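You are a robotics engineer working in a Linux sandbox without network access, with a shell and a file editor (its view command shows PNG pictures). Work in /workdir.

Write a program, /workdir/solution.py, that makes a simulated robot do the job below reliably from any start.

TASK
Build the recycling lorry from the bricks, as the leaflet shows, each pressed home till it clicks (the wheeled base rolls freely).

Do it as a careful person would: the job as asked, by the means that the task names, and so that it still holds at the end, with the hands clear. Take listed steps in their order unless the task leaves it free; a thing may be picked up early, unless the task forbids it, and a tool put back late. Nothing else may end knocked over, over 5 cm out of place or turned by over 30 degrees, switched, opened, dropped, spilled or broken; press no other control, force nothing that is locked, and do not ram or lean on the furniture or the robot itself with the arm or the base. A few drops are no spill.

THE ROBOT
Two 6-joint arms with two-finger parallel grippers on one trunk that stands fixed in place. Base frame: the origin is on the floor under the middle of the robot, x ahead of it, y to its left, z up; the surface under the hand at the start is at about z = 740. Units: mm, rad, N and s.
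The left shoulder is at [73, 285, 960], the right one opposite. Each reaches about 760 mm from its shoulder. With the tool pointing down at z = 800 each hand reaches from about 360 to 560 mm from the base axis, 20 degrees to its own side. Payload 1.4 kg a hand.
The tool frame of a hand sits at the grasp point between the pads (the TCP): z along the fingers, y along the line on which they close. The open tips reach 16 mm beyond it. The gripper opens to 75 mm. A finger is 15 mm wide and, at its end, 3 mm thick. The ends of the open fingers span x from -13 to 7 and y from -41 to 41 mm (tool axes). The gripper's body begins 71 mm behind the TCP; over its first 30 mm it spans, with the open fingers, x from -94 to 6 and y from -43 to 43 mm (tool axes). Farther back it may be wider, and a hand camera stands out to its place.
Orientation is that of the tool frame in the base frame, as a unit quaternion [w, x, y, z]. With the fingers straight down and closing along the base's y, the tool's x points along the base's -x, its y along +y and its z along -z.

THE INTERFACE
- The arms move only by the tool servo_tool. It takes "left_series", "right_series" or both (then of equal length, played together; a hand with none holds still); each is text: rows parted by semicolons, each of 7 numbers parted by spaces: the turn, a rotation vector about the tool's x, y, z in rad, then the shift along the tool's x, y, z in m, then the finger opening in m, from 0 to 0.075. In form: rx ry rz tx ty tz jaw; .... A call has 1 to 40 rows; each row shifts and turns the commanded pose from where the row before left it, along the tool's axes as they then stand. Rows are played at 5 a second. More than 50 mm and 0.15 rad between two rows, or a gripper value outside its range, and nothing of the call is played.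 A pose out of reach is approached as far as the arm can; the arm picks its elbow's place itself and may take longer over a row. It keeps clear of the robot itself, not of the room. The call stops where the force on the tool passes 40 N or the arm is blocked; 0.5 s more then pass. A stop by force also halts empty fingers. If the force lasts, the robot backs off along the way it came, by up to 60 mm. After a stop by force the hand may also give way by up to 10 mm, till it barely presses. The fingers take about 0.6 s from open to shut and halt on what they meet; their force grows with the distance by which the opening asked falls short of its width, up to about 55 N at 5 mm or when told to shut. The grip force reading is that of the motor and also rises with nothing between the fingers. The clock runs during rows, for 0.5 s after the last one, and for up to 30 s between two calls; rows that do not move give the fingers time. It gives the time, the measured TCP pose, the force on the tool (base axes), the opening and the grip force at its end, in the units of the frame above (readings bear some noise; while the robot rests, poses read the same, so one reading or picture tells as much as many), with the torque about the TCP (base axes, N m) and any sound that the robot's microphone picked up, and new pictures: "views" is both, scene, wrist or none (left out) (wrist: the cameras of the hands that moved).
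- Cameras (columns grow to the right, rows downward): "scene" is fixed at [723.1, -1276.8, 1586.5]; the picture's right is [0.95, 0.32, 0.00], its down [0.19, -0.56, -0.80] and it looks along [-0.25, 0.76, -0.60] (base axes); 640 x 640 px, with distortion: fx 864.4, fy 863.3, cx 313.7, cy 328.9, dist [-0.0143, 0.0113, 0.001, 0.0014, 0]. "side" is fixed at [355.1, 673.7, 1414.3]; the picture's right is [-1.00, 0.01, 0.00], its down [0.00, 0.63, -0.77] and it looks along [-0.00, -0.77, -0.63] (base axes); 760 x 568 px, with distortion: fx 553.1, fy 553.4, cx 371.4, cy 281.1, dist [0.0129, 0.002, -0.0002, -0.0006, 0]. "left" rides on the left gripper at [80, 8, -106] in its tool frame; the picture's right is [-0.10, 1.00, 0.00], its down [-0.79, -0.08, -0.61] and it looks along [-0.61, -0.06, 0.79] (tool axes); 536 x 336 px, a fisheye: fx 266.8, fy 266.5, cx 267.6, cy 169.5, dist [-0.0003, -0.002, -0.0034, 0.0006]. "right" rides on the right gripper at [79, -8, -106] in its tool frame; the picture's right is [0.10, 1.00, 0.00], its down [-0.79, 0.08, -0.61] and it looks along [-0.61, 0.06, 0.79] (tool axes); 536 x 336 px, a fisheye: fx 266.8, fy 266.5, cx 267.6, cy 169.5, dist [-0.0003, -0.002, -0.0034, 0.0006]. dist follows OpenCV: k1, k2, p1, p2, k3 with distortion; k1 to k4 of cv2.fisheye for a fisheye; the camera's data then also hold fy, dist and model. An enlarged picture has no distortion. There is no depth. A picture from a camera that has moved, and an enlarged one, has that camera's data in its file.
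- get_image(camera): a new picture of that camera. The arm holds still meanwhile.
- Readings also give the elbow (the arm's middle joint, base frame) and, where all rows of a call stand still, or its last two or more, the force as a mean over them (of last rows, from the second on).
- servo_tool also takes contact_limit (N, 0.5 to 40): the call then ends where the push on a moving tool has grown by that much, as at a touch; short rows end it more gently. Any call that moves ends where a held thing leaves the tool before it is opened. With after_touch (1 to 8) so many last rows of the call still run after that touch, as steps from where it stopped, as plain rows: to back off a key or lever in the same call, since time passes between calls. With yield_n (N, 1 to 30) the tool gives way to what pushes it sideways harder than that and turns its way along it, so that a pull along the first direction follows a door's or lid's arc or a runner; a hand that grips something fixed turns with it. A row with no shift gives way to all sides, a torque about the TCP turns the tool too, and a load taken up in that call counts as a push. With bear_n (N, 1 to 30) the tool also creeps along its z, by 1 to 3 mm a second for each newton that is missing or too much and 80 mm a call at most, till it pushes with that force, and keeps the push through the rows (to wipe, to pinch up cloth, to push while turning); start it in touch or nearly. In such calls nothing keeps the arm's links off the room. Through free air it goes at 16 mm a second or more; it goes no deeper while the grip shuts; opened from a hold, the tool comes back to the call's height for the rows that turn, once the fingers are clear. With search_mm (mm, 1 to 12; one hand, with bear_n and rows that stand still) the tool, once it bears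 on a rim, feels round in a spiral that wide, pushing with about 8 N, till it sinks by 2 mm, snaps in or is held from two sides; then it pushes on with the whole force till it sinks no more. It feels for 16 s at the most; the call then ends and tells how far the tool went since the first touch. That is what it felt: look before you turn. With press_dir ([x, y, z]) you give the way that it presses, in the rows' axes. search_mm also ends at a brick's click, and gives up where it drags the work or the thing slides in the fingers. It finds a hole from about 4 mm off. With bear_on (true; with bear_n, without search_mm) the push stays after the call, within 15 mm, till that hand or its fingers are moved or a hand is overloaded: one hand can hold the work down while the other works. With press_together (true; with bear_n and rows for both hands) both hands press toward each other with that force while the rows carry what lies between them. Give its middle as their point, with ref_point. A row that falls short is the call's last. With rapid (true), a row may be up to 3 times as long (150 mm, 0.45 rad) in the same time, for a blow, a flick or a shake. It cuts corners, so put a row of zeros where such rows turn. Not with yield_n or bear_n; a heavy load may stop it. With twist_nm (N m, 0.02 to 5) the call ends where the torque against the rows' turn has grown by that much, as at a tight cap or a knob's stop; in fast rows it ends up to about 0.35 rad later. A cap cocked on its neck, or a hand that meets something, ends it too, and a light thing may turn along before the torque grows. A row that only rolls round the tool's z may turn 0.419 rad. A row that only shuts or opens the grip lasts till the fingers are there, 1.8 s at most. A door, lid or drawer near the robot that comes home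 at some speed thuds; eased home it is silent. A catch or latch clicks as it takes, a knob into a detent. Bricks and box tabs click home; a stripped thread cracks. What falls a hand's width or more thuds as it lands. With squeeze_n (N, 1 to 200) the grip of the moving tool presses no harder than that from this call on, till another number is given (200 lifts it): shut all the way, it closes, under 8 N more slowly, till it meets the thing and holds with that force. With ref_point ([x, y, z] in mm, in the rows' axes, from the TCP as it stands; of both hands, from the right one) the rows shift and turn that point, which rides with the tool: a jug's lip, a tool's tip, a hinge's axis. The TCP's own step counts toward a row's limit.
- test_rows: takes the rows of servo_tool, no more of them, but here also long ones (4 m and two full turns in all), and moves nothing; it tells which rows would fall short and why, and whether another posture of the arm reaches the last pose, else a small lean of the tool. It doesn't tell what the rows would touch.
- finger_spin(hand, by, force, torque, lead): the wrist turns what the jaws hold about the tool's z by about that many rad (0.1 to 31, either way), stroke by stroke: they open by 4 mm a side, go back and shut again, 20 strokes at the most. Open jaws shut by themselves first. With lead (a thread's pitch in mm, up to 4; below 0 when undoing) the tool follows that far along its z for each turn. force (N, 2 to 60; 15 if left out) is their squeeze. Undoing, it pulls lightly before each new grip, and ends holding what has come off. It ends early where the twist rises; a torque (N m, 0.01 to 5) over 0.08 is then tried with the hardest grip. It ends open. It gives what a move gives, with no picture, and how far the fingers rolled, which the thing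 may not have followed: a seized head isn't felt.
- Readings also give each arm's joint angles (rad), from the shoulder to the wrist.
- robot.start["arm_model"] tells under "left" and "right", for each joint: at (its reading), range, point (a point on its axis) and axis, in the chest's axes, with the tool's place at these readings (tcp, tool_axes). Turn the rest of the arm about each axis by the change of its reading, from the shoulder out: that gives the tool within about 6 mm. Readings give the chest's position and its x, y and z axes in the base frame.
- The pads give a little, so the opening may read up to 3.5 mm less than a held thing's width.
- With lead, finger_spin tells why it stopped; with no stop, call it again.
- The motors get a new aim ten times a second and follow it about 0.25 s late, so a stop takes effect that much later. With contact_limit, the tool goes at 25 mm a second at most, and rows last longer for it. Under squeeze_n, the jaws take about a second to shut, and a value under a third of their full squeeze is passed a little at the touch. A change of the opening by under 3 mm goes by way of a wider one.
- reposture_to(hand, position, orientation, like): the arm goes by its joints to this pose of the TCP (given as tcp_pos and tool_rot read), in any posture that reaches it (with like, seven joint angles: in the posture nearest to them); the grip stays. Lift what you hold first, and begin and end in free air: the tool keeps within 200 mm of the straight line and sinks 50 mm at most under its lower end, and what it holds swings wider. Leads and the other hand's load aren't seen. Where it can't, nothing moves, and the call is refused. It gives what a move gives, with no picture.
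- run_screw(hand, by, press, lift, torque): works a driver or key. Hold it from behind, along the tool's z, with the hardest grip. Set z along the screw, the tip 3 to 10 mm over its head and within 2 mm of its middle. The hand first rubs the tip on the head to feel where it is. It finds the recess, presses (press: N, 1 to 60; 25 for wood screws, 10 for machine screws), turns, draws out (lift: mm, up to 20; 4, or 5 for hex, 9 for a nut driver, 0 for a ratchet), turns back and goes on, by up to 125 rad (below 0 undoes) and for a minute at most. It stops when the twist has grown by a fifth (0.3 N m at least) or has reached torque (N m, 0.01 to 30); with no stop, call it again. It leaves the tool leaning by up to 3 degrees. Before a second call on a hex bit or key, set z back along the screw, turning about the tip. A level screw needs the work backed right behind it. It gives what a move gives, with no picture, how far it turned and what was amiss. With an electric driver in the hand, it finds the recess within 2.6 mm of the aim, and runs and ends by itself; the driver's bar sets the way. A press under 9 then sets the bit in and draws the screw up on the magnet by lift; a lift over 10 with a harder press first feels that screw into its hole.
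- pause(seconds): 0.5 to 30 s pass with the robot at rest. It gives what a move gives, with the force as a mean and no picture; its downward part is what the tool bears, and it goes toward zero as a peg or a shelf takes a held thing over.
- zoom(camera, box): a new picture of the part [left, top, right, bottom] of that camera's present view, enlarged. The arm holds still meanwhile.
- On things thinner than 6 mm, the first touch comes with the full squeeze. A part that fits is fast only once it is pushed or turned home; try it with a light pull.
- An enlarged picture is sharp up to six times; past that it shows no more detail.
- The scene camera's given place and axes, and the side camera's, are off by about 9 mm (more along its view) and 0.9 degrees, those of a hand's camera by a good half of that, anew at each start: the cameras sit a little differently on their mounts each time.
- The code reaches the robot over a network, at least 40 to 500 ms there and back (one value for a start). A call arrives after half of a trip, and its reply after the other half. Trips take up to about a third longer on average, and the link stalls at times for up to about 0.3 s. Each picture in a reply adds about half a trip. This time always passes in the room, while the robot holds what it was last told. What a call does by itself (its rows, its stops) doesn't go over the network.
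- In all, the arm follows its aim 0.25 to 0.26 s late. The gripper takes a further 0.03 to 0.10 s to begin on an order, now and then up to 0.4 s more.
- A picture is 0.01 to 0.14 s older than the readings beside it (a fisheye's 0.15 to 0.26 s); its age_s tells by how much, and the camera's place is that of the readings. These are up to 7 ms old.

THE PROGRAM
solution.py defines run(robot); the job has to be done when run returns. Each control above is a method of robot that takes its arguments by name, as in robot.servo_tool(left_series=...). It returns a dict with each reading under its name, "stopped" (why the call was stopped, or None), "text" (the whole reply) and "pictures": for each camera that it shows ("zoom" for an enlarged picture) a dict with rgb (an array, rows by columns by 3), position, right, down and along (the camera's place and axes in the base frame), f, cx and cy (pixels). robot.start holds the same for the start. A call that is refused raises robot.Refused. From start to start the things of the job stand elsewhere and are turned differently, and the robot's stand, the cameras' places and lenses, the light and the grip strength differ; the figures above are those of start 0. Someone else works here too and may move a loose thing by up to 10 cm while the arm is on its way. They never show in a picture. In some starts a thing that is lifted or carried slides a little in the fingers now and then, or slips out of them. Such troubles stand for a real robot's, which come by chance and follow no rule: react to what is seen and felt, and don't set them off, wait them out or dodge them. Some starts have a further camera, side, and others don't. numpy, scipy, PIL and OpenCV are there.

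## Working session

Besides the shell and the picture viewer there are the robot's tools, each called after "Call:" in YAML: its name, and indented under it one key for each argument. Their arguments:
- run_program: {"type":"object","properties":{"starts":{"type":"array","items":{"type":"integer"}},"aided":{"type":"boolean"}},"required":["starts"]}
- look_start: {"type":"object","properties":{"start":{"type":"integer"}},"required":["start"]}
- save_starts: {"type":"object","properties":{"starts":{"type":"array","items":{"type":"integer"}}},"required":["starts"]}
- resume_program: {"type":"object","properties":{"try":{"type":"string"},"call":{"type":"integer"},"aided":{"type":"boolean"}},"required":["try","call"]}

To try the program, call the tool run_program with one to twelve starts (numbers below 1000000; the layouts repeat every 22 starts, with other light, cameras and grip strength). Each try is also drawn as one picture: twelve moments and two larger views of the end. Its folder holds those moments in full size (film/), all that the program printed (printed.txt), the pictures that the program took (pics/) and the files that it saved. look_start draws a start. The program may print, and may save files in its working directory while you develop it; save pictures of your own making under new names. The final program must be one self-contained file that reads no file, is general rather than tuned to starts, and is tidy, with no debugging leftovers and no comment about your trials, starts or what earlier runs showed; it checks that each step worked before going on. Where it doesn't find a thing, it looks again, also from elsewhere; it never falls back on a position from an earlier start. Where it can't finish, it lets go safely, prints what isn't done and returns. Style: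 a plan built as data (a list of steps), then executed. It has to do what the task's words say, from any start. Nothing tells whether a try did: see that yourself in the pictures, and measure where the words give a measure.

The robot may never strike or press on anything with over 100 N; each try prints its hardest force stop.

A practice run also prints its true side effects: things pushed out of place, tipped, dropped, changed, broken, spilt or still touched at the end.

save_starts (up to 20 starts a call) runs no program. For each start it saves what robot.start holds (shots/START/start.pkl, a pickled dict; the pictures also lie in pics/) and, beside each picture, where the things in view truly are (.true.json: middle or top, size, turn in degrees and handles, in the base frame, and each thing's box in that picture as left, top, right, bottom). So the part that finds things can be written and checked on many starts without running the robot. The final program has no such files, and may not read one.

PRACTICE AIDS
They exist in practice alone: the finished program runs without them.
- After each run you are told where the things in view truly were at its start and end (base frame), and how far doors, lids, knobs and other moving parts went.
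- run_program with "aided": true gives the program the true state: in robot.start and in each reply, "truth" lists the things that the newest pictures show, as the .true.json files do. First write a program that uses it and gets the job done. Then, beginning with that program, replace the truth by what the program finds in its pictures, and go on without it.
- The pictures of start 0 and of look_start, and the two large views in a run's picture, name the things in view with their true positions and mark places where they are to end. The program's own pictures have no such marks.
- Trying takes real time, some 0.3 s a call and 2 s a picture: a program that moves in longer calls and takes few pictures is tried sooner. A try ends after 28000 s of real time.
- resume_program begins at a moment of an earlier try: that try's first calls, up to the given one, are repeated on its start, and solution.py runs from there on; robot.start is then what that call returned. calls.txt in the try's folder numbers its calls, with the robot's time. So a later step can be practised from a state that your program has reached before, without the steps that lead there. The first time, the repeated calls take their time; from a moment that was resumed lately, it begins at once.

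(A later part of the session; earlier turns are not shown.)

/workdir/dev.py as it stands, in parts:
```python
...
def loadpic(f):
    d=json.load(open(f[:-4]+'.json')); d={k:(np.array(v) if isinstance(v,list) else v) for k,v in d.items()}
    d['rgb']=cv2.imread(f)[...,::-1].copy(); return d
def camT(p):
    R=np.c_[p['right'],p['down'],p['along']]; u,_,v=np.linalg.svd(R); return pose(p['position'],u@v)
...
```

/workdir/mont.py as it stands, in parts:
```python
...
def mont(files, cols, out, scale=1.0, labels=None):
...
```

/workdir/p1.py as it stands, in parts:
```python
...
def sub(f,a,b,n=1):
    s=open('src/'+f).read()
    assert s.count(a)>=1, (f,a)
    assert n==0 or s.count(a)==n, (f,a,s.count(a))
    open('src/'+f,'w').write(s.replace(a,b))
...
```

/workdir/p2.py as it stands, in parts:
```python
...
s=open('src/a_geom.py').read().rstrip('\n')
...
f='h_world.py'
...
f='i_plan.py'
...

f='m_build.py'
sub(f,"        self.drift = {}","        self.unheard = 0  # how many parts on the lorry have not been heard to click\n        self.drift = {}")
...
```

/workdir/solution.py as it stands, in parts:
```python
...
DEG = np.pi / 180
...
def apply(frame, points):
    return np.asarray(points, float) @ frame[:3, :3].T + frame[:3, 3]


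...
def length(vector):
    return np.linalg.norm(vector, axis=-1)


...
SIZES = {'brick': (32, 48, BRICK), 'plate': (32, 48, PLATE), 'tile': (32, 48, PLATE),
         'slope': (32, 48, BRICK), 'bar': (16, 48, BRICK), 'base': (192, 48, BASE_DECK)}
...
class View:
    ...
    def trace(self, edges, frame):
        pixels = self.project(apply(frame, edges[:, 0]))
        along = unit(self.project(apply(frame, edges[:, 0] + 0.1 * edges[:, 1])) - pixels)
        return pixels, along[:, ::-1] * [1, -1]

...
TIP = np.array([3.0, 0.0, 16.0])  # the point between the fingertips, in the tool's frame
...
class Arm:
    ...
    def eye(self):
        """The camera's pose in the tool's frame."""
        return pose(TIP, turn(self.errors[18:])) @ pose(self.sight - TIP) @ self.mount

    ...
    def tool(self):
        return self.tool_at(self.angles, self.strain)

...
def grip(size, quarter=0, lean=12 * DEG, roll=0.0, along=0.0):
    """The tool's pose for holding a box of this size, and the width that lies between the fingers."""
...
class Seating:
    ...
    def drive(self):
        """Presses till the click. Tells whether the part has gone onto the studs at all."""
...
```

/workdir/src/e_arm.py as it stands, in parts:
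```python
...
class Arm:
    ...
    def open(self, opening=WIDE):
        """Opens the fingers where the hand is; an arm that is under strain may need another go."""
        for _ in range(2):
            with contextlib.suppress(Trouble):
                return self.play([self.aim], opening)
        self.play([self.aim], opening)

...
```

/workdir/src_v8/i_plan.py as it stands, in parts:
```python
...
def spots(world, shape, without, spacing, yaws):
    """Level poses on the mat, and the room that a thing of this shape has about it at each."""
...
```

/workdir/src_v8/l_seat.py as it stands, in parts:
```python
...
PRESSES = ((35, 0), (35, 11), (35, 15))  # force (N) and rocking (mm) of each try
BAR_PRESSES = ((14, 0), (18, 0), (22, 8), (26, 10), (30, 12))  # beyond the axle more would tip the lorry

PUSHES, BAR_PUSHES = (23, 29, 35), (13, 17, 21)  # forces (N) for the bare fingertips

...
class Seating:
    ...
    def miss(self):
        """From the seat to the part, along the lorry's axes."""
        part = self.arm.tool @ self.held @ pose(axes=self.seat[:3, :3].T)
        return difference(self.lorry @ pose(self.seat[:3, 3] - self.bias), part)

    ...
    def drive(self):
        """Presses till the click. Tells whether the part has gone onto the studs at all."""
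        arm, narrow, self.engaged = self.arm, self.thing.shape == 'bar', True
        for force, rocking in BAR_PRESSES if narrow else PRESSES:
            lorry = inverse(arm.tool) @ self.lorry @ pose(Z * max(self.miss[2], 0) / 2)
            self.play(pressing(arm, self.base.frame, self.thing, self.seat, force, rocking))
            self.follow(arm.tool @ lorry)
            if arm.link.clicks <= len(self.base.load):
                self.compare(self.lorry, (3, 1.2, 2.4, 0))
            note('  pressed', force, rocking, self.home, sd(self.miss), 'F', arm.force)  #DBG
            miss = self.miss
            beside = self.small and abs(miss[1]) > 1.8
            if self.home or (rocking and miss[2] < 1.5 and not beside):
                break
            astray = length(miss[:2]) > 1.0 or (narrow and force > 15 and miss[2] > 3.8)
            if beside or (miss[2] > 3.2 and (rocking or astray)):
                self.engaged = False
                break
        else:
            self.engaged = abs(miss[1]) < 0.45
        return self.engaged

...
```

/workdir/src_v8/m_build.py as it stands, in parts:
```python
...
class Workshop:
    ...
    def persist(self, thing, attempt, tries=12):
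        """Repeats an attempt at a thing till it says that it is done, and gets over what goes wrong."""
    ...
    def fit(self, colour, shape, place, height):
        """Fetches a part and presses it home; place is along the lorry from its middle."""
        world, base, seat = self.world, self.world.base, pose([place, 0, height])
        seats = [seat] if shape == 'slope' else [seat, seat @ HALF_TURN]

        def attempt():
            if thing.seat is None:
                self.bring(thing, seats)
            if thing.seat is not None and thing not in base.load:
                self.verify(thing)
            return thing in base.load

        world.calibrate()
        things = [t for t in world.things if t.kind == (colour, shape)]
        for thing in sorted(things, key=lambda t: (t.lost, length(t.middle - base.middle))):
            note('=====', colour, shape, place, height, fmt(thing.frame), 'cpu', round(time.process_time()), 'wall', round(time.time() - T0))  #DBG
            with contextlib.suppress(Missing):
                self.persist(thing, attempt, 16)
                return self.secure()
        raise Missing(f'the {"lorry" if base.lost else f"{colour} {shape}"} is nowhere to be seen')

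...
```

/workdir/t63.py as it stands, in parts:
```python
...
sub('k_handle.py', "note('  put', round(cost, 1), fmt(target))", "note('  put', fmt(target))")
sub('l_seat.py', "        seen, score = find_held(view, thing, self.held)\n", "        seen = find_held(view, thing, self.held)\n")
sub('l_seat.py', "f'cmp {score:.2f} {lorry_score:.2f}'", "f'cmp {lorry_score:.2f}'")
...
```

```bash
cd /workdir; cat runs/034_start190/printed.txt | uniq -c; python3 -c "
from mont import *
import glob,json
fs=sorted(glob.glob('runs/034_start190/pics/*_zoom.png'),key=lambda f:int(f.split('/')[-1].split('_')[0]))
calls=[l.split() for l in open('runs/034_start190/calls.txt')]
z=[c for c in calls if c[3]=='zoom']
print(len(fs),len(z),z[-1])
mont(fs[-84:-12:2],9,'v/a.png',0.27)
"; sed -n 150,260p src/k_handle.py
```

```text
      1 Done: survey
      1 Done: berth_base
      1 Done: fit green brick
      1 Done: fit red brick
      1 Done: fit yellow brick
      1 Done: fit blue brick
      1 Done: fit white brick
      1 Done: fit black brick
      1 Done: fit green brick
      1 Done: fit red brick
      1 Done: fit yellow brick
      1 Done: fit blue brick
      1 Done: fit light blue brick
      1 Done: fit orange slope
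      2 Setback: the grey tile is not in the hand as it should be.
      3 Done: fit grey tile
      2 Setback: the grey tile has slid too far in the fingers.
      1 Done: fit grey tile
      9 Setback: the fingers did not get down beside the part.
      1 Done: fit white plate
      1 Done: fit orange bar
      1 Done: inspect
      1 The lorry is built.
427 427 ['992', '2016.1', 's', 'zoom']
        self.descend(thing, grip)
        held = inverse(arm.tool) @ thing.frame
        self.taken = (thing, held, arm.tool)
        arm.play([arm.aim], 0)
        if abs(arm.opening - grip.width) > 5:
            raise Trouble('the fingers did not close on the part')
        self.rise(arm, 25)
        view = arm.look(middle_of(thing.shape, arm.tool @ held), max(SIZES[thing.shape]) * 0.6 + 14)
        try:
            seen = find_held(view, thing, held, False)
        except Trouble:
            if len(thing.tried) < 3 or abs(arm.opening - grip.width) > 5:
                raise
            return squared(thing, held, 0.5)
        show(view, [(thing.body, seen)], 'held'); note('  held', sd(difference(held, arm.eye @ seen)), 'opening', arm.opening)  #DBG
        return arm.eye @ seen

    def put(self, arm, thing, held, targets, costs):
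        """Puts a held thing down at the best of the targets."""
        opening = arm.opening + 11
        costs = costs.copy()
        for _ in range(6):
            _, tool, target = releases(self.world, arm, thing, held, opening, targets, costs)
            if tool is None:
                raise Trouble('there is no place to put the part down')
            if arm.allows([arm.solve(shifted(tool, Z * 35))[0], arm.solve(tool)[0]]):
                break
            costs[length(targets[:, :3, 3] - target[:3, 3]) < 30] += 10
        note('  put', fmt(target))  #DBG
        self.set_down(arm, thing, held, tool, target)

    def set_down(self, arm, thing, held, tool, target):
        """Carries a held thing till the tool has this pose, and lets go of it."""
        arm.play(way(self.world, arm, shifted(tool, Z * 35), apply(held, CORNERS * SIZES[thing.shape]), [thing]))
        arm.play(arm.easing(shifted(tool, -Z * 1.0), 35))
        self.world.moved(thing, target)
        arm.open(arm.opening + 11)
        self.rise(arm, 45)

    def free(self, arm):
        """Puts what the shut hand holds back where it was taken, or notes that it has fallen out."""
        thing, held, tool = self.taken
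        arm.play([arm.aim] * 4)
        if arm.opening > 8:
            tried = thing.tried
            self.rise(arm, 22)
            self.set_down(arm, thing, held, tool, tool @ held)
            thing.tried = tried
        else:
            self.world.moved(thing, flat(*(arm.tool @ held)[:2, 3], BOARD, yaw_of(arm.tool @ held)))
            thing.lost = True
            self.rise(arm, 40)
            arm.open()

    def shift(self, thing, targets, costs, limit=np.inf):
        """Moves a thing to the best of the targets, if there is a way that costs less than the limit."""
        options = [option for arm in self.world.arms for option in varied(grips(self.world, arm, thing, False))]
        if not thing.upright:
            options = [option for option in options if abs(option.tool[2, 1]) < 0.3]
        options.sort(key=lambda option: option.cost)
        plans = []
        while options or plans:
            while options and options[0].cost < min([limit] + [plan[0] - 0.5 for plan in plans]):
                option = options.pop(0)
                held = inverse(option.tool)
                cost = releases(self.world, option.arm, thing, held, option.width + 10, targets, costs)[0]
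                plans.append((option.cost + cost + np.random.uniform(0, 0.5), option))
            plans.sort(key=lambda plan: plan[0])
            if not plans or plans[0][0] >= limit:
                break
            cost, option = plans.pop(0)
            if self.reaches(thing, option):
                note(' shift with', option.arm.side, round(option.cost, 1), round(cost, 1), 'width', option.width, option.opening, 'tool z', option.tool[:3, 2])  #DBG
                self.put(option.arm, thing, self.take(thing, option), targets, costs)
                return True
            note('  unreached', option.arm.side, round(cost, 1), fmt(thing.frame @ option.tool))  #DBG
        return False

    def reaches(self, thing, grip):
        self.scout.engage(grip.arm)
        tool = thing.frame @ grip.tool
        return grip.arm.allows(grip.arm.solve(np.array([shifted(tool, Z * HOVER), tool]))[0])
```

View /workdir/v/a.png

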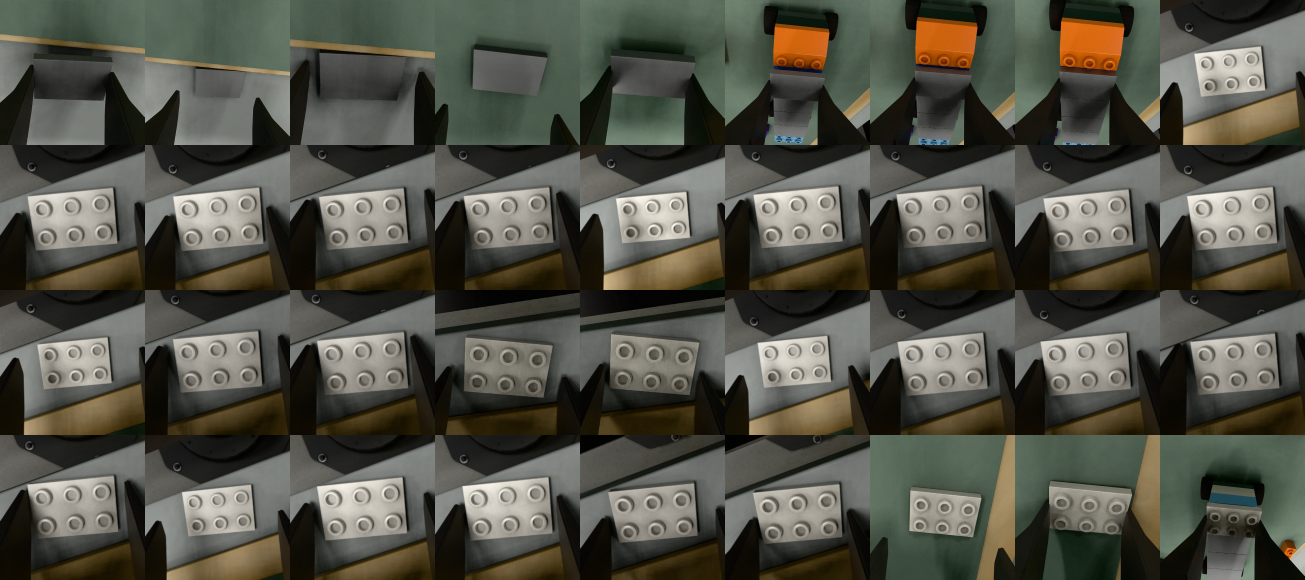

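```bash
cd /workdir && cat src/i_plan.py | sed -n 1,150p; awk '/===== white plate/{f=1} /===== orange bar/{f=0} f' runs/032_start168/log.txt | cut -c1-170 | head -40
```

```text
# ------------------------------------------------------------------ choosing grips, spots and ways

HOVER = 45.0  # how far above its grip the hand stops to look
LEANS = (-35, -24, -12, 0, 12, 24, 35, 45, 52, 58, 64, 70)  # degrees from a part's own upright


def awkwardness(world, arm, tools, opening, without=(), limit=10.0):
    """For each pose of the tool a cost: for joints near their ends and for things near the hand."""
    angles, room = arm.solve(tools)
    clearance = arm.clearance(angles)
    cost = (np.maximum(0.3 - room, 0) / 0.15) ** 2 + (np.maximum(16 - clearance, 0) / 7) ** 2
    cost[(room < 0.04) | (clearance < -2) | (cost > limit)] = np.inf
    possible, hand = np.flatnonzero(np.isfinite(cost)), hand_points(opening)
    for batch in np.array_split(possible, len(possible) // 200 + 1):
        points = carried(tools[batch], hand)
        gap = world.gap(points, without)
        sunk = world.sunk(points - np.outer(8 * (hand[:, 2] < -45), Z)).max(axis=1)
        cost[batch] += (np.maximum(5 - gap, 0) / 2.5) ** 2 + np.maximum(sunk - 0.8, 0) ** 2
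    return cost


def grip(size, quarter=0, lean=12 * DEG, roll=0.0, along=0.0):
    """The tool's pose for holding a box of this size, and the width that lies between the fingers."""
    width, height = size[1 - quarter % 2], size[2]
    tip = 0.0 if height < 10 else min(5.0, height - 13) if height < 30 else height - 13
    tip = max(tip - 0.5 * width * abs(np.sin(roll)), (0.5 * width + 8) * abs(np.sin(roll)))
    along += 0.7 * (lean - 16 * DEG) * min(height - tip, 14)
    tool = hand_pose([along, 0, tip + 3.7 * abs(np.sin(lean))], 0, lean, roll)
    return flat(0, 0, 0, quarter * np.pi / 2) @ tool, width


class Grip:
    """One way to take hold of a thing; `tool` is in the thing's own frame."""

    def __init__(self, arm, tool, width, opening, cost):
        self.arm, self.tool, self.width, self.opening, self.cost = arm, tool, width, opening, cost


def same_spots(tool, other):
    """Whether two poses of the tool put the fingertips down at much the same spots."""
    return abs(tool[:3, 1] @ other[:3, 1]) > 0.9 and length(apply(tool, TIP) - apply(other, TIP)) < 6


def grips(world, arm, thing, building):
    """The ways in which an arm can take a thing, the best first; fewer will do for building."""
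    frame, size = thing.resting()
    if building:
        choices = itertools.product((0, 2), (12, 4, 20, 26), (0,), (0,))
    elif thing.shape == 'base':
        choices = itertools.product((0, 2), (0, 12, 25, 35, 45), (0, -8, 8, -16, 16, -24, 24), (0, -45, 45))
    else:
        choices = itertools.product(range(4), LEANS, (0, -10, 10, -18, 18), (0, -7, 7))
    tools, widths, costs = [], [], []
    for quarter, lean, roll, along in choices:
        tool, width = grip(size, quarter, lean * DEG, roll * DEG, along)
        if abs(along) < size[quarter % 2] / 2 - 6 and (width + 8) * np.sin(abs(roll) * DEG) < size[2] - 5:
            tools.append(tool)
            widths.append(width)
            failures = sum(same_spots(frame @ tool, thing.frame @ old) for old in thing.tried)
            costs.append(((lean - 12) / (12 if building else 35)) ** 2 + abs(roll) / 6
                         + 0.5 * (along != 0) + 2 * failures)
    tools, widths, found = frame @ np.array(tools), np.array(widths), []
    eyes = (tools @ arm.eye)[:, :3, 3]
    costs = costs + 3.0 * world.hidden(thing, eyes + Z * HOVER) + 0.7 * world.hidden(thing, eyes)
    for width, (slack, price) in itertools.product(set(widths), ((16, 0.0), (9, 0.5))):
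        chosen = np.flatnonzero(widths == width)
        total = awkwardness(world, arm, tools[chosen], width + slack, [thing]) + np.take(costs, chosen) + price
        found += [Grip(arm, inverse(thing.frame) @ tools[k], width, width + slack, cost)
                  for k, cost in zip(chosen, total) if cost < 25]
    return sorted(found, key=lambda found: found.cost)


def varied(options):
    """The grips without those that are much like a better one."""
    kept = []
    for option in options:
        if all(np.trace(option.tool[:3, :3].T @ other.tool[:3, :3]) < 1 + 2 * np.cos(11 * DEG)
               or length(option.tool[:3, 3] - other.tool[:3, 3]) > 12 for other in kept):
            kept.append(option)
    return kept[:50]


def spots(world, shape, without, spacing, yaws):
    """Level poses on the mat, and the room that a thing of this shape has about it at each."""
    half = np.array([96, TRACK / 2] if shape == 'base' else [20, 20])
    outline = np.array([(x, y, 5) for x in np.linspace(-half[0], half[0], 3 + int(half[0]) // 12)
                        for y in (-half[1], 0, half[1])])
    frames = np.array([flat(x, y, BOARD, yaw) for x in np.arange(world.near, world.far, spacing)
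                       for y in np.arange(-600, 200, spacing) if np.hypot(x - 60, abs(y) - 300) < 600
                       for yaw in yaws])
    frames = frames[world.on_mat(carried(frames, outline)).min(axis=1) > 8]
    batches = np.array_split(frames, len(frames) // 1000 + 1)
    return frames, np.concatenate([world.gap(carried(batch, outline), without) for batch in batches])


def berth_box(frame):
    return (*frame[:2, 3], yaw_of(frame), SIZES['base'][0] / 2, TRACK / 2, BOARD)


def stages(world, builder, thing, berth):
    """Poses at which a part may be put down for the builder to take, with their costs, the best first."""
    frames, room = spots(world, thing.shape, [thing], 18, [0.0])
    room = np.minimum(room, side_gap(frames[:, :3, 3], berth_box(berth)) - 35)
    reach = length(frames[:, :2, 3] - builder.chain.foot[:2])
    keep = (room > 12) & (reach < 570)
    turns = np.array([flat(0, 0, 0, yaw) for yaw in np.arange(12) * np.pi / 6])
    frames = (frames[keep, None] @ turns).reshape(-1, 4, 4)
    room, reach = np.repeat(room[keep], 12), np.repeat(reach[keep], 12)
    direct = np.min([awkwardness(world, builder, frames @ grip(SIZES[thing.shape], quarter)[0], 64, [thing], 3)
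                     for quarter in (0, 2)], axis=0)
    cost = np.minimum(direct, 4 + np.maximum(reach - 450, 0) / 40) + ((40 - room) / 20) ** 2
    cost += 3 * (length(frames[:, :3, 3] - thing.middle) < 45) * (abs(frames[:, :3, 0] @ thing.frame[:3, 0]) > 0.9)
    order = np.argsort(cost)
    return frames[order], cost[order]


def berths(world, builder):
    """Poses at which the lorry may be built, with their costs, the best first."""
    base = world.base
    spares = [t for t in world.things if t.colour in SPARE_COLOURS]
    frames, room = spots(world, 'base', [base], 15, np.arange(-6, 7) * 8 * DEG + np.pi / 2)
    if tilt_of(base.frame) < 1.5 * DEG and world.on_mat(base.corners).min() > 12:
        here = flat(*base.frame[:2, 3], BOARD, yaw_of(base.frame))
        frames, room = np.r_[[here], frames], np.r_[40, room]
        room[0] = 40 + 1e-3
    spoke = frames[:, :2, 3] - builder.chain.foot[:2]
    skew = np.arcsin(np.clip((unit(spoke) * frames[:, :2, 0]).sum(axis=1), -1, 1))
    cost = (((length(spoke) - 365) / 50) ** 2 + (skew / 0.3) ** 2 + (spoke[:, 1] / 200) ** 2
            + (np.maximum(40 - room, 0) / 25) ** 2 + 2.0 * (room < 15) - 1.5 * (room > 40))
    for spare in spares:
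        local = abs((spare.middle - frames[:, :3, 3])[:, None] @ frames[:, :3, :2])[:, 0]
        cost[(local < [96 + 45, TRACK / 2 + 45]).all(axis=1)] = np.inf
    order = np.argsort(cost)[:300]
    frames, cost = frames[order], cost[order]
    tools = np.array([flat(x, 0, z) @ grip(SIZES['brick'], quarter)[0]
                      for x in (-80, 80) for z in (32, 140) for quarter in (0, 2)])
    room = builder.solve((frames[:, None] @ tools).reshape(-1, 4, 4))[1].reshape(len(frames), -1)
    cost = cost + (np.maximum(0.25 - room, 0) ** 2).mean(axis=1) / 0.1 ** 2
    order = np.argsort(cost)
    return frames[order], cost[order]


def releases(world, arm, thing, held, opening, targets, costs):
    """The best way to put a held thing down at one of the targets: cost, tool and target.

    It may be let go with a slant, from which it settles. One that cannot be stood up with this grip
    goes on its side, with its studs toward the arm."""
    size, corners = SIZES[thing.shape], CORNERS * SIZES[thing.shape]
[208] ===== white plate 80.0 70.4 [203.1 -12.6 741. ] yaw 168.4 up [ 0.2 -0.1] cpu 185 wall 3375
[208]  direct 9.5
[208]  shift with left 1.3 1.4 width 48.0 64.0 tool z [ 0.21 -0.   -0.98]
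[209]   sight 14 0.85 [ 3.3  -1.05 -1.45] [ 0.1 -0.4  0.1]
[210]   watch 0.0 [0. 0. 0.] [0. 0. 0.]
[210]   at grip [ 2.42 -0.17  2.39] force [-0.5  0.7  5.1]
[211]   held 0.8 [-0.89 -0.26 -0.22] [-0.   0.3  0.2] opening 46.7
[211]   put 0.0 [303.5  66.  749. ] yaw 120.0 up [0. 0.]
[211]  direct 0.1
[212]   sight 14 0.92 [-2.62 -0.02 -0.22] [0.2 0.1 0.1]
[213]   watch 0.88 [-0.76  0.05 -0.47] [-0.  -0.  -0.2]
[213]   at grip [-0.02  0.28  1.47] force [-0.4 -1.4  4.7]
[214]   held 0.84 [-0.29  0.01  0.05] [ 0.  -0.   0.1] opening 46.7
[214]   tips [ 0.23 -0.13  2.19] lean 11
[214]     slots [   0. -353. -283. -241. -342. -337. -160.] 377
[215]     cmp 0.63 0.71 held [ 0.05 -0.04  0.05] [-0.  0. -0.] lorry [-2.12 -3.59  1.11] [-0.4 -0.1 -0.1]
[215]     trim [-1.   -0.41 -0.16] [-0.1 -0.2  0. ]
[216]     cmp 0.68 0.68 held [-0.04 -0.    0.05] [ 0.  -0.  -0.1] lorry [-0.97  0.65 -0.03] [0.2 0.3 0.1]
[217]     cmp 0.7 0.68 held [-0.05 -0.02  0.02] [-0.  0. -0.] lorry [ 1.75  0.08 -0.75] [0.1 0.1 0. ]
[217]   peck [0.08 2.92 3.44] [-0.2  0.4  0.2] level [0.08 0.62] rolled 0.2 drift [-0.37  1.19  0.  ] [ 0.3  0.  -0.1] gauges [1.11] F [-1.2 -0.1  4. ]
[218]     cmp 0.7 0.64 held [-0.06 -0.02  0.01] [-0.  0.  0.] lorry [ 1.3  -0.56 -0.66] [ 0.1 -0.1 -0.1]
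[218]   peck [ 0.08 -1.84  6.92] [-0.6  0.2  0.1] level [-0.81 -1.91] rolled -0.0 drift [-0.34  1.4   0.  ] [ 0.2  0.1 -0. ] gauges [1.11] F [1.8 1.1 5.9]
[219]     cmp 0.72 0.66 held [-0.03 -0.    0.05] [-0.1 -0.   0. ] lorry [ 0.93  0.42 -0.62] [ 0.1 -0.1  0.1]
[219]   peck [ 0.87 -0.69  4.51] [ 0.   0.2 -0.2] level [ 0.91 -0.69] rolled -0.4 drift [-0.63  0.73  0.  ] [ 0.   0.2 -0. ] gauges [1.11] F [-0.5 -0.6  4.1]
[220]     cmp 0.72 0.67 held [-0.03 -0.    0.03] [-0.  0. -0.] lorry [ 0.59 -0.32 -0.46] [ 0.2 -0.2 -0.2]
[220]   peck [1.35 0.69 4.61] [-0.1  0.1  0.2] level [1.29 0.68] rolled -0.7 drift [-0.31  0.49  0.  ] [ 0.   0.3 -0.1] gauges [1.11] F [0.8 1.4 3.9]
[221]     cmp 0.71 0.66 held [-0.03  0.    0.01] [-0.  0.  0.] lorry [ 1.69 -0.08 -0.67] [ 0.1 -0.3  0.1]
[221]   peck [ 0.59 -1.13  4.54] [ 0.   0.1 -0.2] level [ 0.59 -1.13] rolled 0.6 drift [0.15 0.73 0.  ] [-0.   0.3 -0. ] gauges [1.11] F [ 0.5 -0.3  4.2]
[222]     cmp 0.73 0.68 held [-0.02 -0.03  0.03] [ 0.  0. -0.] lorry [ 0.36 -0.05 -0.86] [ 0.2 -0.2 -0. ]
[222]   peck [0.89 1.37 4.63] [ 0.1  0.1 -0.1] level [0.86 1.36] rolled -0.9 drift [0.35 0.34 0.  ] [ 0.   0.4 -0.1] gauges [1.11 1.03] F [-0.7 -0.7  4.8]
[223]     cmp 0.7 0.66 held [-0.02  0.01  0.03] [-0.  0.  0.] lorry [-1.02 -0.17 -0.87] [ 0.  -0.1  0. ]
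[223]   peck [ 1.96 -0.58  4.79] [ 0.1 -0.1  0.1] level [ 1.74 -0.6 ] rolled -2.4 drift [0.65 0.81 0.  ] [ 0.   0.4 -0.1] gauges [1.11 1.03] F [-1.4 -0.2  5.5]
[224]     cmp 0.71 0.66 held [-0.03  0.01  0.  ] [-0. -0. -0.] lorry [ 1.24  0.03 -0.75] [ 0.1 -0.3  0.1]
[224]   peck [-0.26 -1.64  7.09] [-0.4  0.1 -0.1] level [-1.13 -1.71] rolled 0.1 drift [0.43 0.6  0.  ] [ 0.   0.4 -0.1] gauges [1.11 1.03] F [-1.1 -0.7  4.8]
[225]     cmp 0.72 0.67 held [0.01 0.   0.02] [-0.1  0.   0. ] lorry [ 0.34  0.3  -0.44] [ 0.1 -0.2  0.1]
[225]   peck [0.8  0.17 3.89] [ 0.1 -0.  -0.1] level [1.4  0.22] rolled -0.9 drift [0.03 0.   0.  ] [-0.1  0.4 -0.1] gauges [1.11 1.03] F [3.  2.1 3.6]
[225]     robot: ['heard: click']
[225]   pressed 35 0 True [0.83 0.17 1.95] [ 0.1 -0.  -0.1] F [-2.  -2.   0.7]
[225]     slots [   0. -546. -556. -434. -545. -487. -466.] 635
[226]   sight 6 0.78 [-0.07 -0.7   0.76] [0.  0.1 0.3]
```

```bash
cd /workdir && python3 -c "
from dev import *
fs=sorted(glob.glob('runs/034_start190/pics/*_zoom.png'),key=lambda f:int(f.split('/')[-1].split('_')[0]))
sel=fs[-69:-16]
for f in sel:
    p=loadpic(f); T=camT(p)
    print(f.split('/')[-1][:4], T[:3,3], T[:3,0], T[:3,2])
mont([sel[i] for i in (1,2,3,4,5,-4,-3,-2)],4,'v/a.png',0.6)
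"
```

```text
863_ [ 444.3 -300.4  990.6] [-0.93 -0.37  0.07] [-0.32  0.69 -0.65]
868_ [170.9  -6.  935. ] [ 0.32  0.94 -0.09] [ 0.28 -0.19 -0.94]
870_ [169.3 -11.9 883.7] [ 0.32  0.94 -0.1 ] [ 0.26 -0.18 -0.95]
872_ [170.2 -12.9 883.7] [ 0.32  0.94 -0.1 ] [ 0.25 -0.18 -0.95]
874_ [170.6 -14.5 883.5] [ 0.32  0.94 -0.09] [ 0.25 -0.18 -0.95]
876_ [170.6 -16.5 883.6] [ 0.32  0.94 -0.1 ] [ 0.26 -0.18 -0.95]
883_ [165.7  -9.9 926. ] [ 0.32  0.94 -0.1 ] [ 0.27 -0.19 -0.94]
886_ [161.9 -10.9 883.6] [ 0.32  0.94 -0.1 ] [ 0.26 -0.19 -0.95]
888_ [162.8 -12.  883.8] [ 0.32  0.94 -0.1 ] [ 0.26 -0.19 -0.95]
890_ [162.  -13.4 883.5] [ 0.32  0.94 -0.1 ] [ 0.26 -0.19 -0.95]
892_ [162.4 -13.2 883.4] [ 0.32  0.94 -0.1 ] [ 0.26 -0.19 -0.95]
898_ [163.9  -5.8 924.8] [ 0.32  0.94 -0.1 ] [ 0.26 -0.19 -0.95]
900_ [161.6  -9.9 883.7] [ 0.32  0.94 -0.1 ] [ 0.26 -0.19 -0.95]
902_ [163.8 -11.1 883.8] [ 0.32  0.94 -0.1 ] [ 0.25 -0.18 -0.95]
904_ [163.3 -12.9 883.7] [ 0.32  0.94 -0.1 ] [ 0.25 -0.18 -0.95]
906_ [163.5 -13.6 883.6] [ 0.32  0.94 -0.1 ] [ 0.26 -0.18 -0.95]
913_ [171.1 -10.6 925.8] [ 0.32  0.94 -0.1 ] [ 0.27 -0.19 -0.94]
915_ [168.6 -11.6 883.7] [ 0.33  0.94 -0.09] [ 0.26 -0.18 -0.95]
917_ [169.5 -14.1 884. ] [ 0.32  0.94 -0.09] [ 0.25 -0.17 -0.95]
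919_ [171.4 -14.7 883.6] [ 0.32  0.94 -0.09] [ 0.26 -0.18 -0.95]
921_ [170.8 -16.1 883.8] [ 0.32  0.94 -0.09] [ 0.26 -0.18 -0.95]
929_ [162.7  -6.3 924.7] [ 0.32  0.94 -0.09] [ 0.26 -0.18 -0.95]
931_ [162.2  -9.4 883.7] [ 0.32  0.94 -0.1 ] [ 0.26 -0.19 -0.95]
933_ [163.  -11.3 883.4] [ 0.32  0.94 -0.1 ] [ 0.26 -0.19 -0.95]
935_ [163.  -12.7 883.7] [ 0.32  0.94 -0.1 ] [ 0.26 -0.18 -0.95]
937_ [161.8 -12.8 883.7] [ 0.32  0.94 -0.1 ] [ 0.26 -0.19 -0.95]
942_ [170.8 -12.1 925.4] [0.12 0.99 0.  ] [ 0.42 -0.05 -0.91]
944_ [169.6 -13.9 882.6] [ 0.13  0.99 -0.  ] [ 0.4  -0.05 -0.91]
946_ [169.  -15.1 881.7] [ 0.13  0.99 -0.01] [ 0.41 -0.06 -0.91]
948_ [168.4 -13.7 881.6] [ 0.12  0.99 -0.01] [ 0.41 -0.06 -0.91]
950_ [169.3 -14.3 881.8] [ 0.13  0.99 -0.  ] [ 0.41 -0.05 -0.91]
956_ [171.9 -12.4 924.2] [ 0.33  0.94 -0.11] [ 0.27 -0.2  -0.94]
958_ [167.  -15.3 883.6] [ 0.33  0.94 -0.09] [ 0.26 -0.18 -0.95]
960_ [168.9 -15.5 883.8] [ 0.33  0.94 -0.09] [ 0.25 -0.19 -0.95]
963_ [169.8 -15.8 884. ] [ 0.33  0.94 -0.1 ] [ 0.25 -0.19 -0.95]
965_ [169.4 -16.5 883.6] [ 0.33  0.94 -0.1 ] [ 0.25 -0.19 -0.95]
971_ [163.9 -11.7 925.5] [ 0.33  0.94 -0.1 ] [ 0.26 -0.2  -0.94]
973_ [160.4 -11.  883.4] [ 0.33  0.94 -0.1 ] [ 0.25 -0.19 -0.95]
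975_ [162.1 -12.7 883.4] [ 0.33  0.94 -0.1 ] [ 0.25 -0.19 -0.95]
977_ [162.1 -13.7 883.6] [ 0.33  0.94 -0.1 ] [ 0.26 -0.19 -0.95]
979_ [162.4 -16.  883.3] [ 0.33  0.94 -0.1 ] [ 0.26 -0.19 -0.95]
986_ [169.2 -10.6 924.7] [ 0.33  0.94 -0.11] [ 0.27 -0.2  -0.94]
988_ [168.  -12.6 883.3] [ 0.33  0.94 -0.1 ] [ 0.26 -0.19 -0.95]
990_ [169.  -13.8 883.6] [ 0.33  0.94 -0.1 ] [ 0.25 -0.19 -0.95]
992_ [168.9 -15.9 883.4] [ 0.33  0.94 -0.1 ] [ 0.25 -0.19 -0.95]
994_ [168.9 -17.  883.3] [ 0.33  0.94 -0.1 ] [ 0.25 -0.19 -0.95]
1001 [149.5  -8.3 916.5] [ 0.33  0.94 -0.08] [ 0.45 -0.23 -0.86]
1003 [147.3 -12.2 876.4] [ 0.33  0.94 -0.08] [ 0.45 -0.23 -0.86]
1006 [147.8 -12.7 876.3] [ 0.33  0.94 -0.08] [ 0.45 -0.23 -0.87]
1008 [147.6 -14.8 876.6] [ 0.33  0.94 -0.08] [ 0.45 -0.23 -0.86]
1011 [146.1 -11.1 881.8] [ 0.33  0.94 -0.06] [ 0.45 -0.21 -0.87]
1020 [308.9   7.1 919.2] [-1.   -0.07  0.01] [-0.06  0.64 -0.77]
1022 [308.9  10.6 871.4] [-1.   -0.07  0.02] [-0.06  0.64 -0.77]
```

View /workdir/v/a.png

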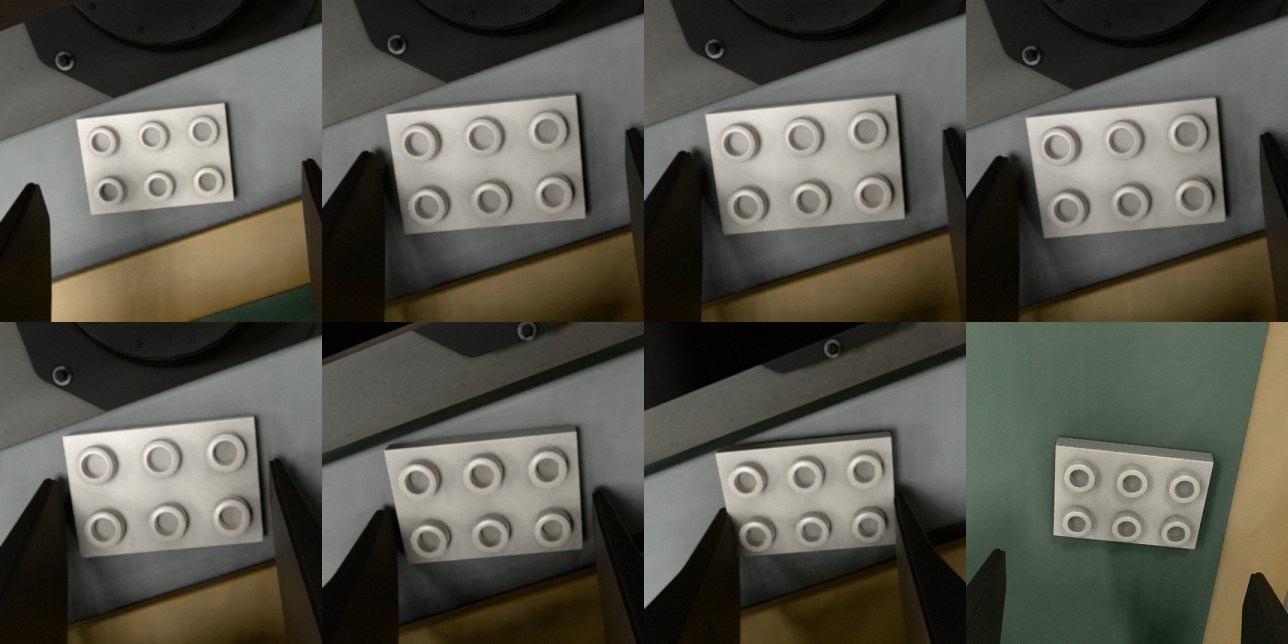

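```bash
cd /workdir && grep -n "same_spots" src/*.py && grep -n "def moved" -A8 src/h_world.py && python3 - <<'EOF'
from p1 import *
sub('l_seat.py', "BAR_PRESSES = ((14, 0), (18, 0), (22, 8), (26, 10), (30, 12))  # beyond the axle more would tip the lorry\n\n", "BAR_PRESSES = ((14, 0), (18, 0), (22, 8))  # beyond the axle more would tip the lorry\n")
sub('l_seat.py', """        arm, narrow, self.engaged = self.arm, self.thing.shape == 'bar', True
""", """        arm, narrow, self.engaged = self.arm, self.thing.shape == 'bar', True
        sunk = np.clip(self.miss[2] - 1.0, 1.5, 3.8)  # a bar that stays higher only rests on the studs
""")
sub('l_seat.py', """            astray = length(miss[:2]) > 1.0 or (narrow and force > 15 and miss[2] > 3.8)
            if beside or (miss[2] > 3.2 and (rocking or astray)):
""", """            resting = narrow and force > 15 and miss[2] > sunk
            if beside or resting or (miss[2] > 3.2 and (rocking or length(miss[:2]) > 1.0)):
""")
sub('i_plan.py', '''def same_spots(tool, other):
    """Whether two poses of the tool put the fingertips down at much the same spots."""
    return abs(tool[:3, 1] @ other[:3, 1]) > 0.9 and length(apply(tool, TIP) - apply(other, TIP)) < 6
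''', '''def likeness(tool, other):
    """How alike two poses of the tool are: in where the fingertips come down, and in how the hand stands."""
    same_spots = abs(tool[:3, 1] @ other[:3, 1]) > 0.9 and length(apply(tool, TIP) - apply(other, TIP)) < 6
    same_way = np.trace(tool[:3, :3].T @ other[:3, :3]) > 1 + 2 * np.cos(6 * DEG)
    return 1.0 * same_spots + 0.4 * same_way
''')
sub('i_plan.py', "failures = sum(same_spots(frame @ tool", "failures = sum(likeness(frame @ tool")
sub('m_build.py', "self.persist(thing, attempt, 16)", "self.persist(thing, attempt, 20)")
EOF
diff -r src src_v8; ./build.sh final && python3 lint.py; diff solution.py final_v8.py | head -60; wc solution.py
```

```text
src/i_plan.py:41:def same_spots(tool, other):
src/i_plan.py:61:            failures = sum(same_spots(frame @ tool, thing.frame @ old) for old in thing.tried)
157:    def moved(self, thing, frame):
158-        """Keeps a thing's old sightings for the calibration, and puts it elsewhere."""
159-        if len(thing.sightings) > 1:
160-            self.former.append(Thing(thing.shape, thing.frame))
161-            self.former[-1].sightings = thing.sightings
162-        thing.frame, thing.sightings, thing.tried = frame, [], []
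163-
164-    def join(self, part):
165-        """Makes a part one with the lorry."""
diff -r src/i_plan.py src_v8/i_plan.py
41,45c41,43
< def likeness(tool, other):
<     """How alike two poses of the tool are: in where the fingertips come down, and in how the hand stands."""
<     same_spots = abs(tool[:3, 1] @ other[:3, 1]) > 0.9 and length(apply(tool, TIP) - apply(other, TIP)) < 6
<     same_way = np.trace(tool[:3, :3].T @ other[:3, :3]) > 1 + 2 * np.cos(6 * DEG)
<     return 1.0 * same_spots + 0.4 * same_way
---
> def same_spots(tool, other):
>     """Whether two poses of the tool put the fingertips down at much the same spots."""
>     return abs(tool[:3, 1] @ other[:3, 1]) > 0.9 and length(apply(tool, TIP) - apply(other, TIP)) < 6
63c61
<             failures = sum(likeness(frame @ tool, thing.frame @ old) for old in thing.tried)
---
>             failures = sum(same_spots(frame @ tool, thing.frame @ old) for old in thing.tried)
diff -r src/l_seat.py src_v8/l_seat.py
8c8,9
< BAR_PRESSES = ((14, 0), (18, 0), (22, 8))  # beyond the axle more would tip the lorry
---
> BAR_PRESSES = ((14, 0), (18, 0), (22, 8), (26, 10), (30, 12))  # beyond the axle more would tip the lorry
> 
173d173
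<         sunk = np.clip(self.miss[2] - 1.0, 1.5, 3.8)  # a bar that stays higher only rests on the studs
185,186c185,186
<             resting = narrow and force > 15 and miss[2] > sunk
<             if beside or resting or (miss[2] > 3.2 and (rocking or length(miss[:2]) > 1.0)):
---
>             astray = length(miss[:2]) > 1.0 or (narrow and force > 15 and miss[2] > 3.8)
>             if beside or (miss[2] > 3.2 and (rocking or astray)):
diff -r src/m_build.py src_v8/m_build.py
114c114
<                 self.persist(thing, attempt, 20)
---
>                 self.persist(thing, attempt, 16)
2352 solution.py
undefined set()
attr never read set()
1315,1319c1315,1317
< def likeness(tool, other):
<     """How alike two poses of the tool are: in where the fingertips come down, and in how the hand stands."""
<     same_spots = abs(tool[:3, 1] @ other[:3, 1]) > 0.9 and length(apply(tool, TIP) - apply(other, TIP)) < 6
<     same_way = np.trace(tool[:3, :3].T @ other[:3, :3]) > 1 + 2 * np.cos(6 * DEG)
<     return 1.0 * same_spots + 0.4 * same_way
---
> def same_spots(tool, other):
>     """Whether two poses of the tool put the fingertips down at much the same spots."""
>     return abs(tool[:3, 1] @ other[:3, 1]) > 0.9 and length(apply(tool, TIP) - apply(other, TIP)) < 6
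1337c1335
<             failures = sum(likeness(frame @ tool, thing.frame @ old) for old in thing.tried)
---
>             failures = sum(same_spots(frame @ tool, thing.frame @ old) for old in thing.tried)
1889c1887,1888
< BAR_PRESSES = ((14, 0), (18, 0), (22, 8))  # beyond the axle more would tip the lorry
---
> BAR_PRESSES = ((14, 0), (18, 0), (22, 8), (26, 10), (30, 12))  # beyond the axle more would tip the lorry
> 
2049d2047
<         sunk = np.clip(self.miss[2] - 1.0, 1.5, 3.8)  # a bar that stays higher only rests on the studs
2060,2061c2058,2059
<             resting = narrow and force > 15 and miss[2] > sunk
<             if beside or resting or (miss[2] > 3.2 and (rocking or length(miss[:2]) > 1.0)):
---
>             astray = length(miss[:2]) > 1.0 or (narrow and force > 15 and miss[2] > 3.8)
>             if beside or (miss[2] > 3.2 and (rocking or astray)):
2193c2191
<                 self.persist(thing, attempt, 20)
---
>                 self.persist(thing, attempt, 16)
  2352  15053 118484 solution.py
```

```bash
cd /workdir && cat > t61.py <<'EOF'
import numpy as np, types, importlib.util
spec=importlib.util.spec_from_file_location('s','solution.py'); S=importlib.util.module_from_spec(spec); spec.loader.exec_module(S)
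S.pressing=lambda *a:[a[-2]]
class M(S.Seating):
    def __init__(s,shape,seq):
        s.seq=[np.r_[x,0,0,0] for x in seq]; s.k=0; s.forces=[]
        s.thing=types.SimpleNamespace(shape=shape); s.small=shape not in('brick','slope')
        s.arm=types.SimpleNamespace(tool=np.eye(4),link=types.SimpleNamespace(clicks=0)); s.lorry=np.eye(4); s.seat=np.eye(4)
        s.base=types.SimpleNamespace(frame=np.eye(4),load=[]); s.clicks=0
    miss=property(lambda s:s.seq[min(s.k,len(s.seq)-1)])
    def play(s,a): s.forces+=a; s.k+=1
    def follow(s,l): pass
    def compare(s,*a): pass
for name,shape,seq in [('resting, seems low','bar',[(0,.9,2.9)]*4),('resting, gauged','bar',[(-.2,.77,4.6)]*4),
  ('engaged','bar',[(0,0,3.25),(0,0,.51),(0,0,.48),(0,0,.43)]),('late','bar',[(-.87,.1,4.5),(-.86,.1,4.5),(0,-.1,.41),(0,-.1,.39)]),
  ('beside','bar',[(.7,2.7,1.4)]*4),('brick resting','brick',[(.5,.3,4.5)]*4),('brick half','brick',[(0,0,3.3),(0,0,2),(0,0,2),(0,0,2)])]:
    m=M(shape,seq); print(name,m.drive(),m.forces)
T=S.grip(S.SIZES['plate'],0,24*S.DEG)[0]
print([S.likeness(T,S.grip(S.SIZES['plate'],q,l*S.DEG,0,a)[0]) for q,l,a in [(0,24,0),(0,24,7),(0,12,0),(0,12,7),(2,24,0),(1,24,0)]])
EOF
python3 t61.py; cp -r src src_v9; cp solution.py final_v9.py
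```

```text
resting, seems low False [14, 18]
resting, gauged False [14, 18]
engaged True [14, 18, 22]
late True [14, 18, 22]
beside False [14]
brick resting False [35, 35]
brick half True [35, 35, 35]
[np.float64(1.4), np.float64(0.4), np.float64(1.0), np.float64(0.0), np.float64(1.0), np.float64(0.0)]
```

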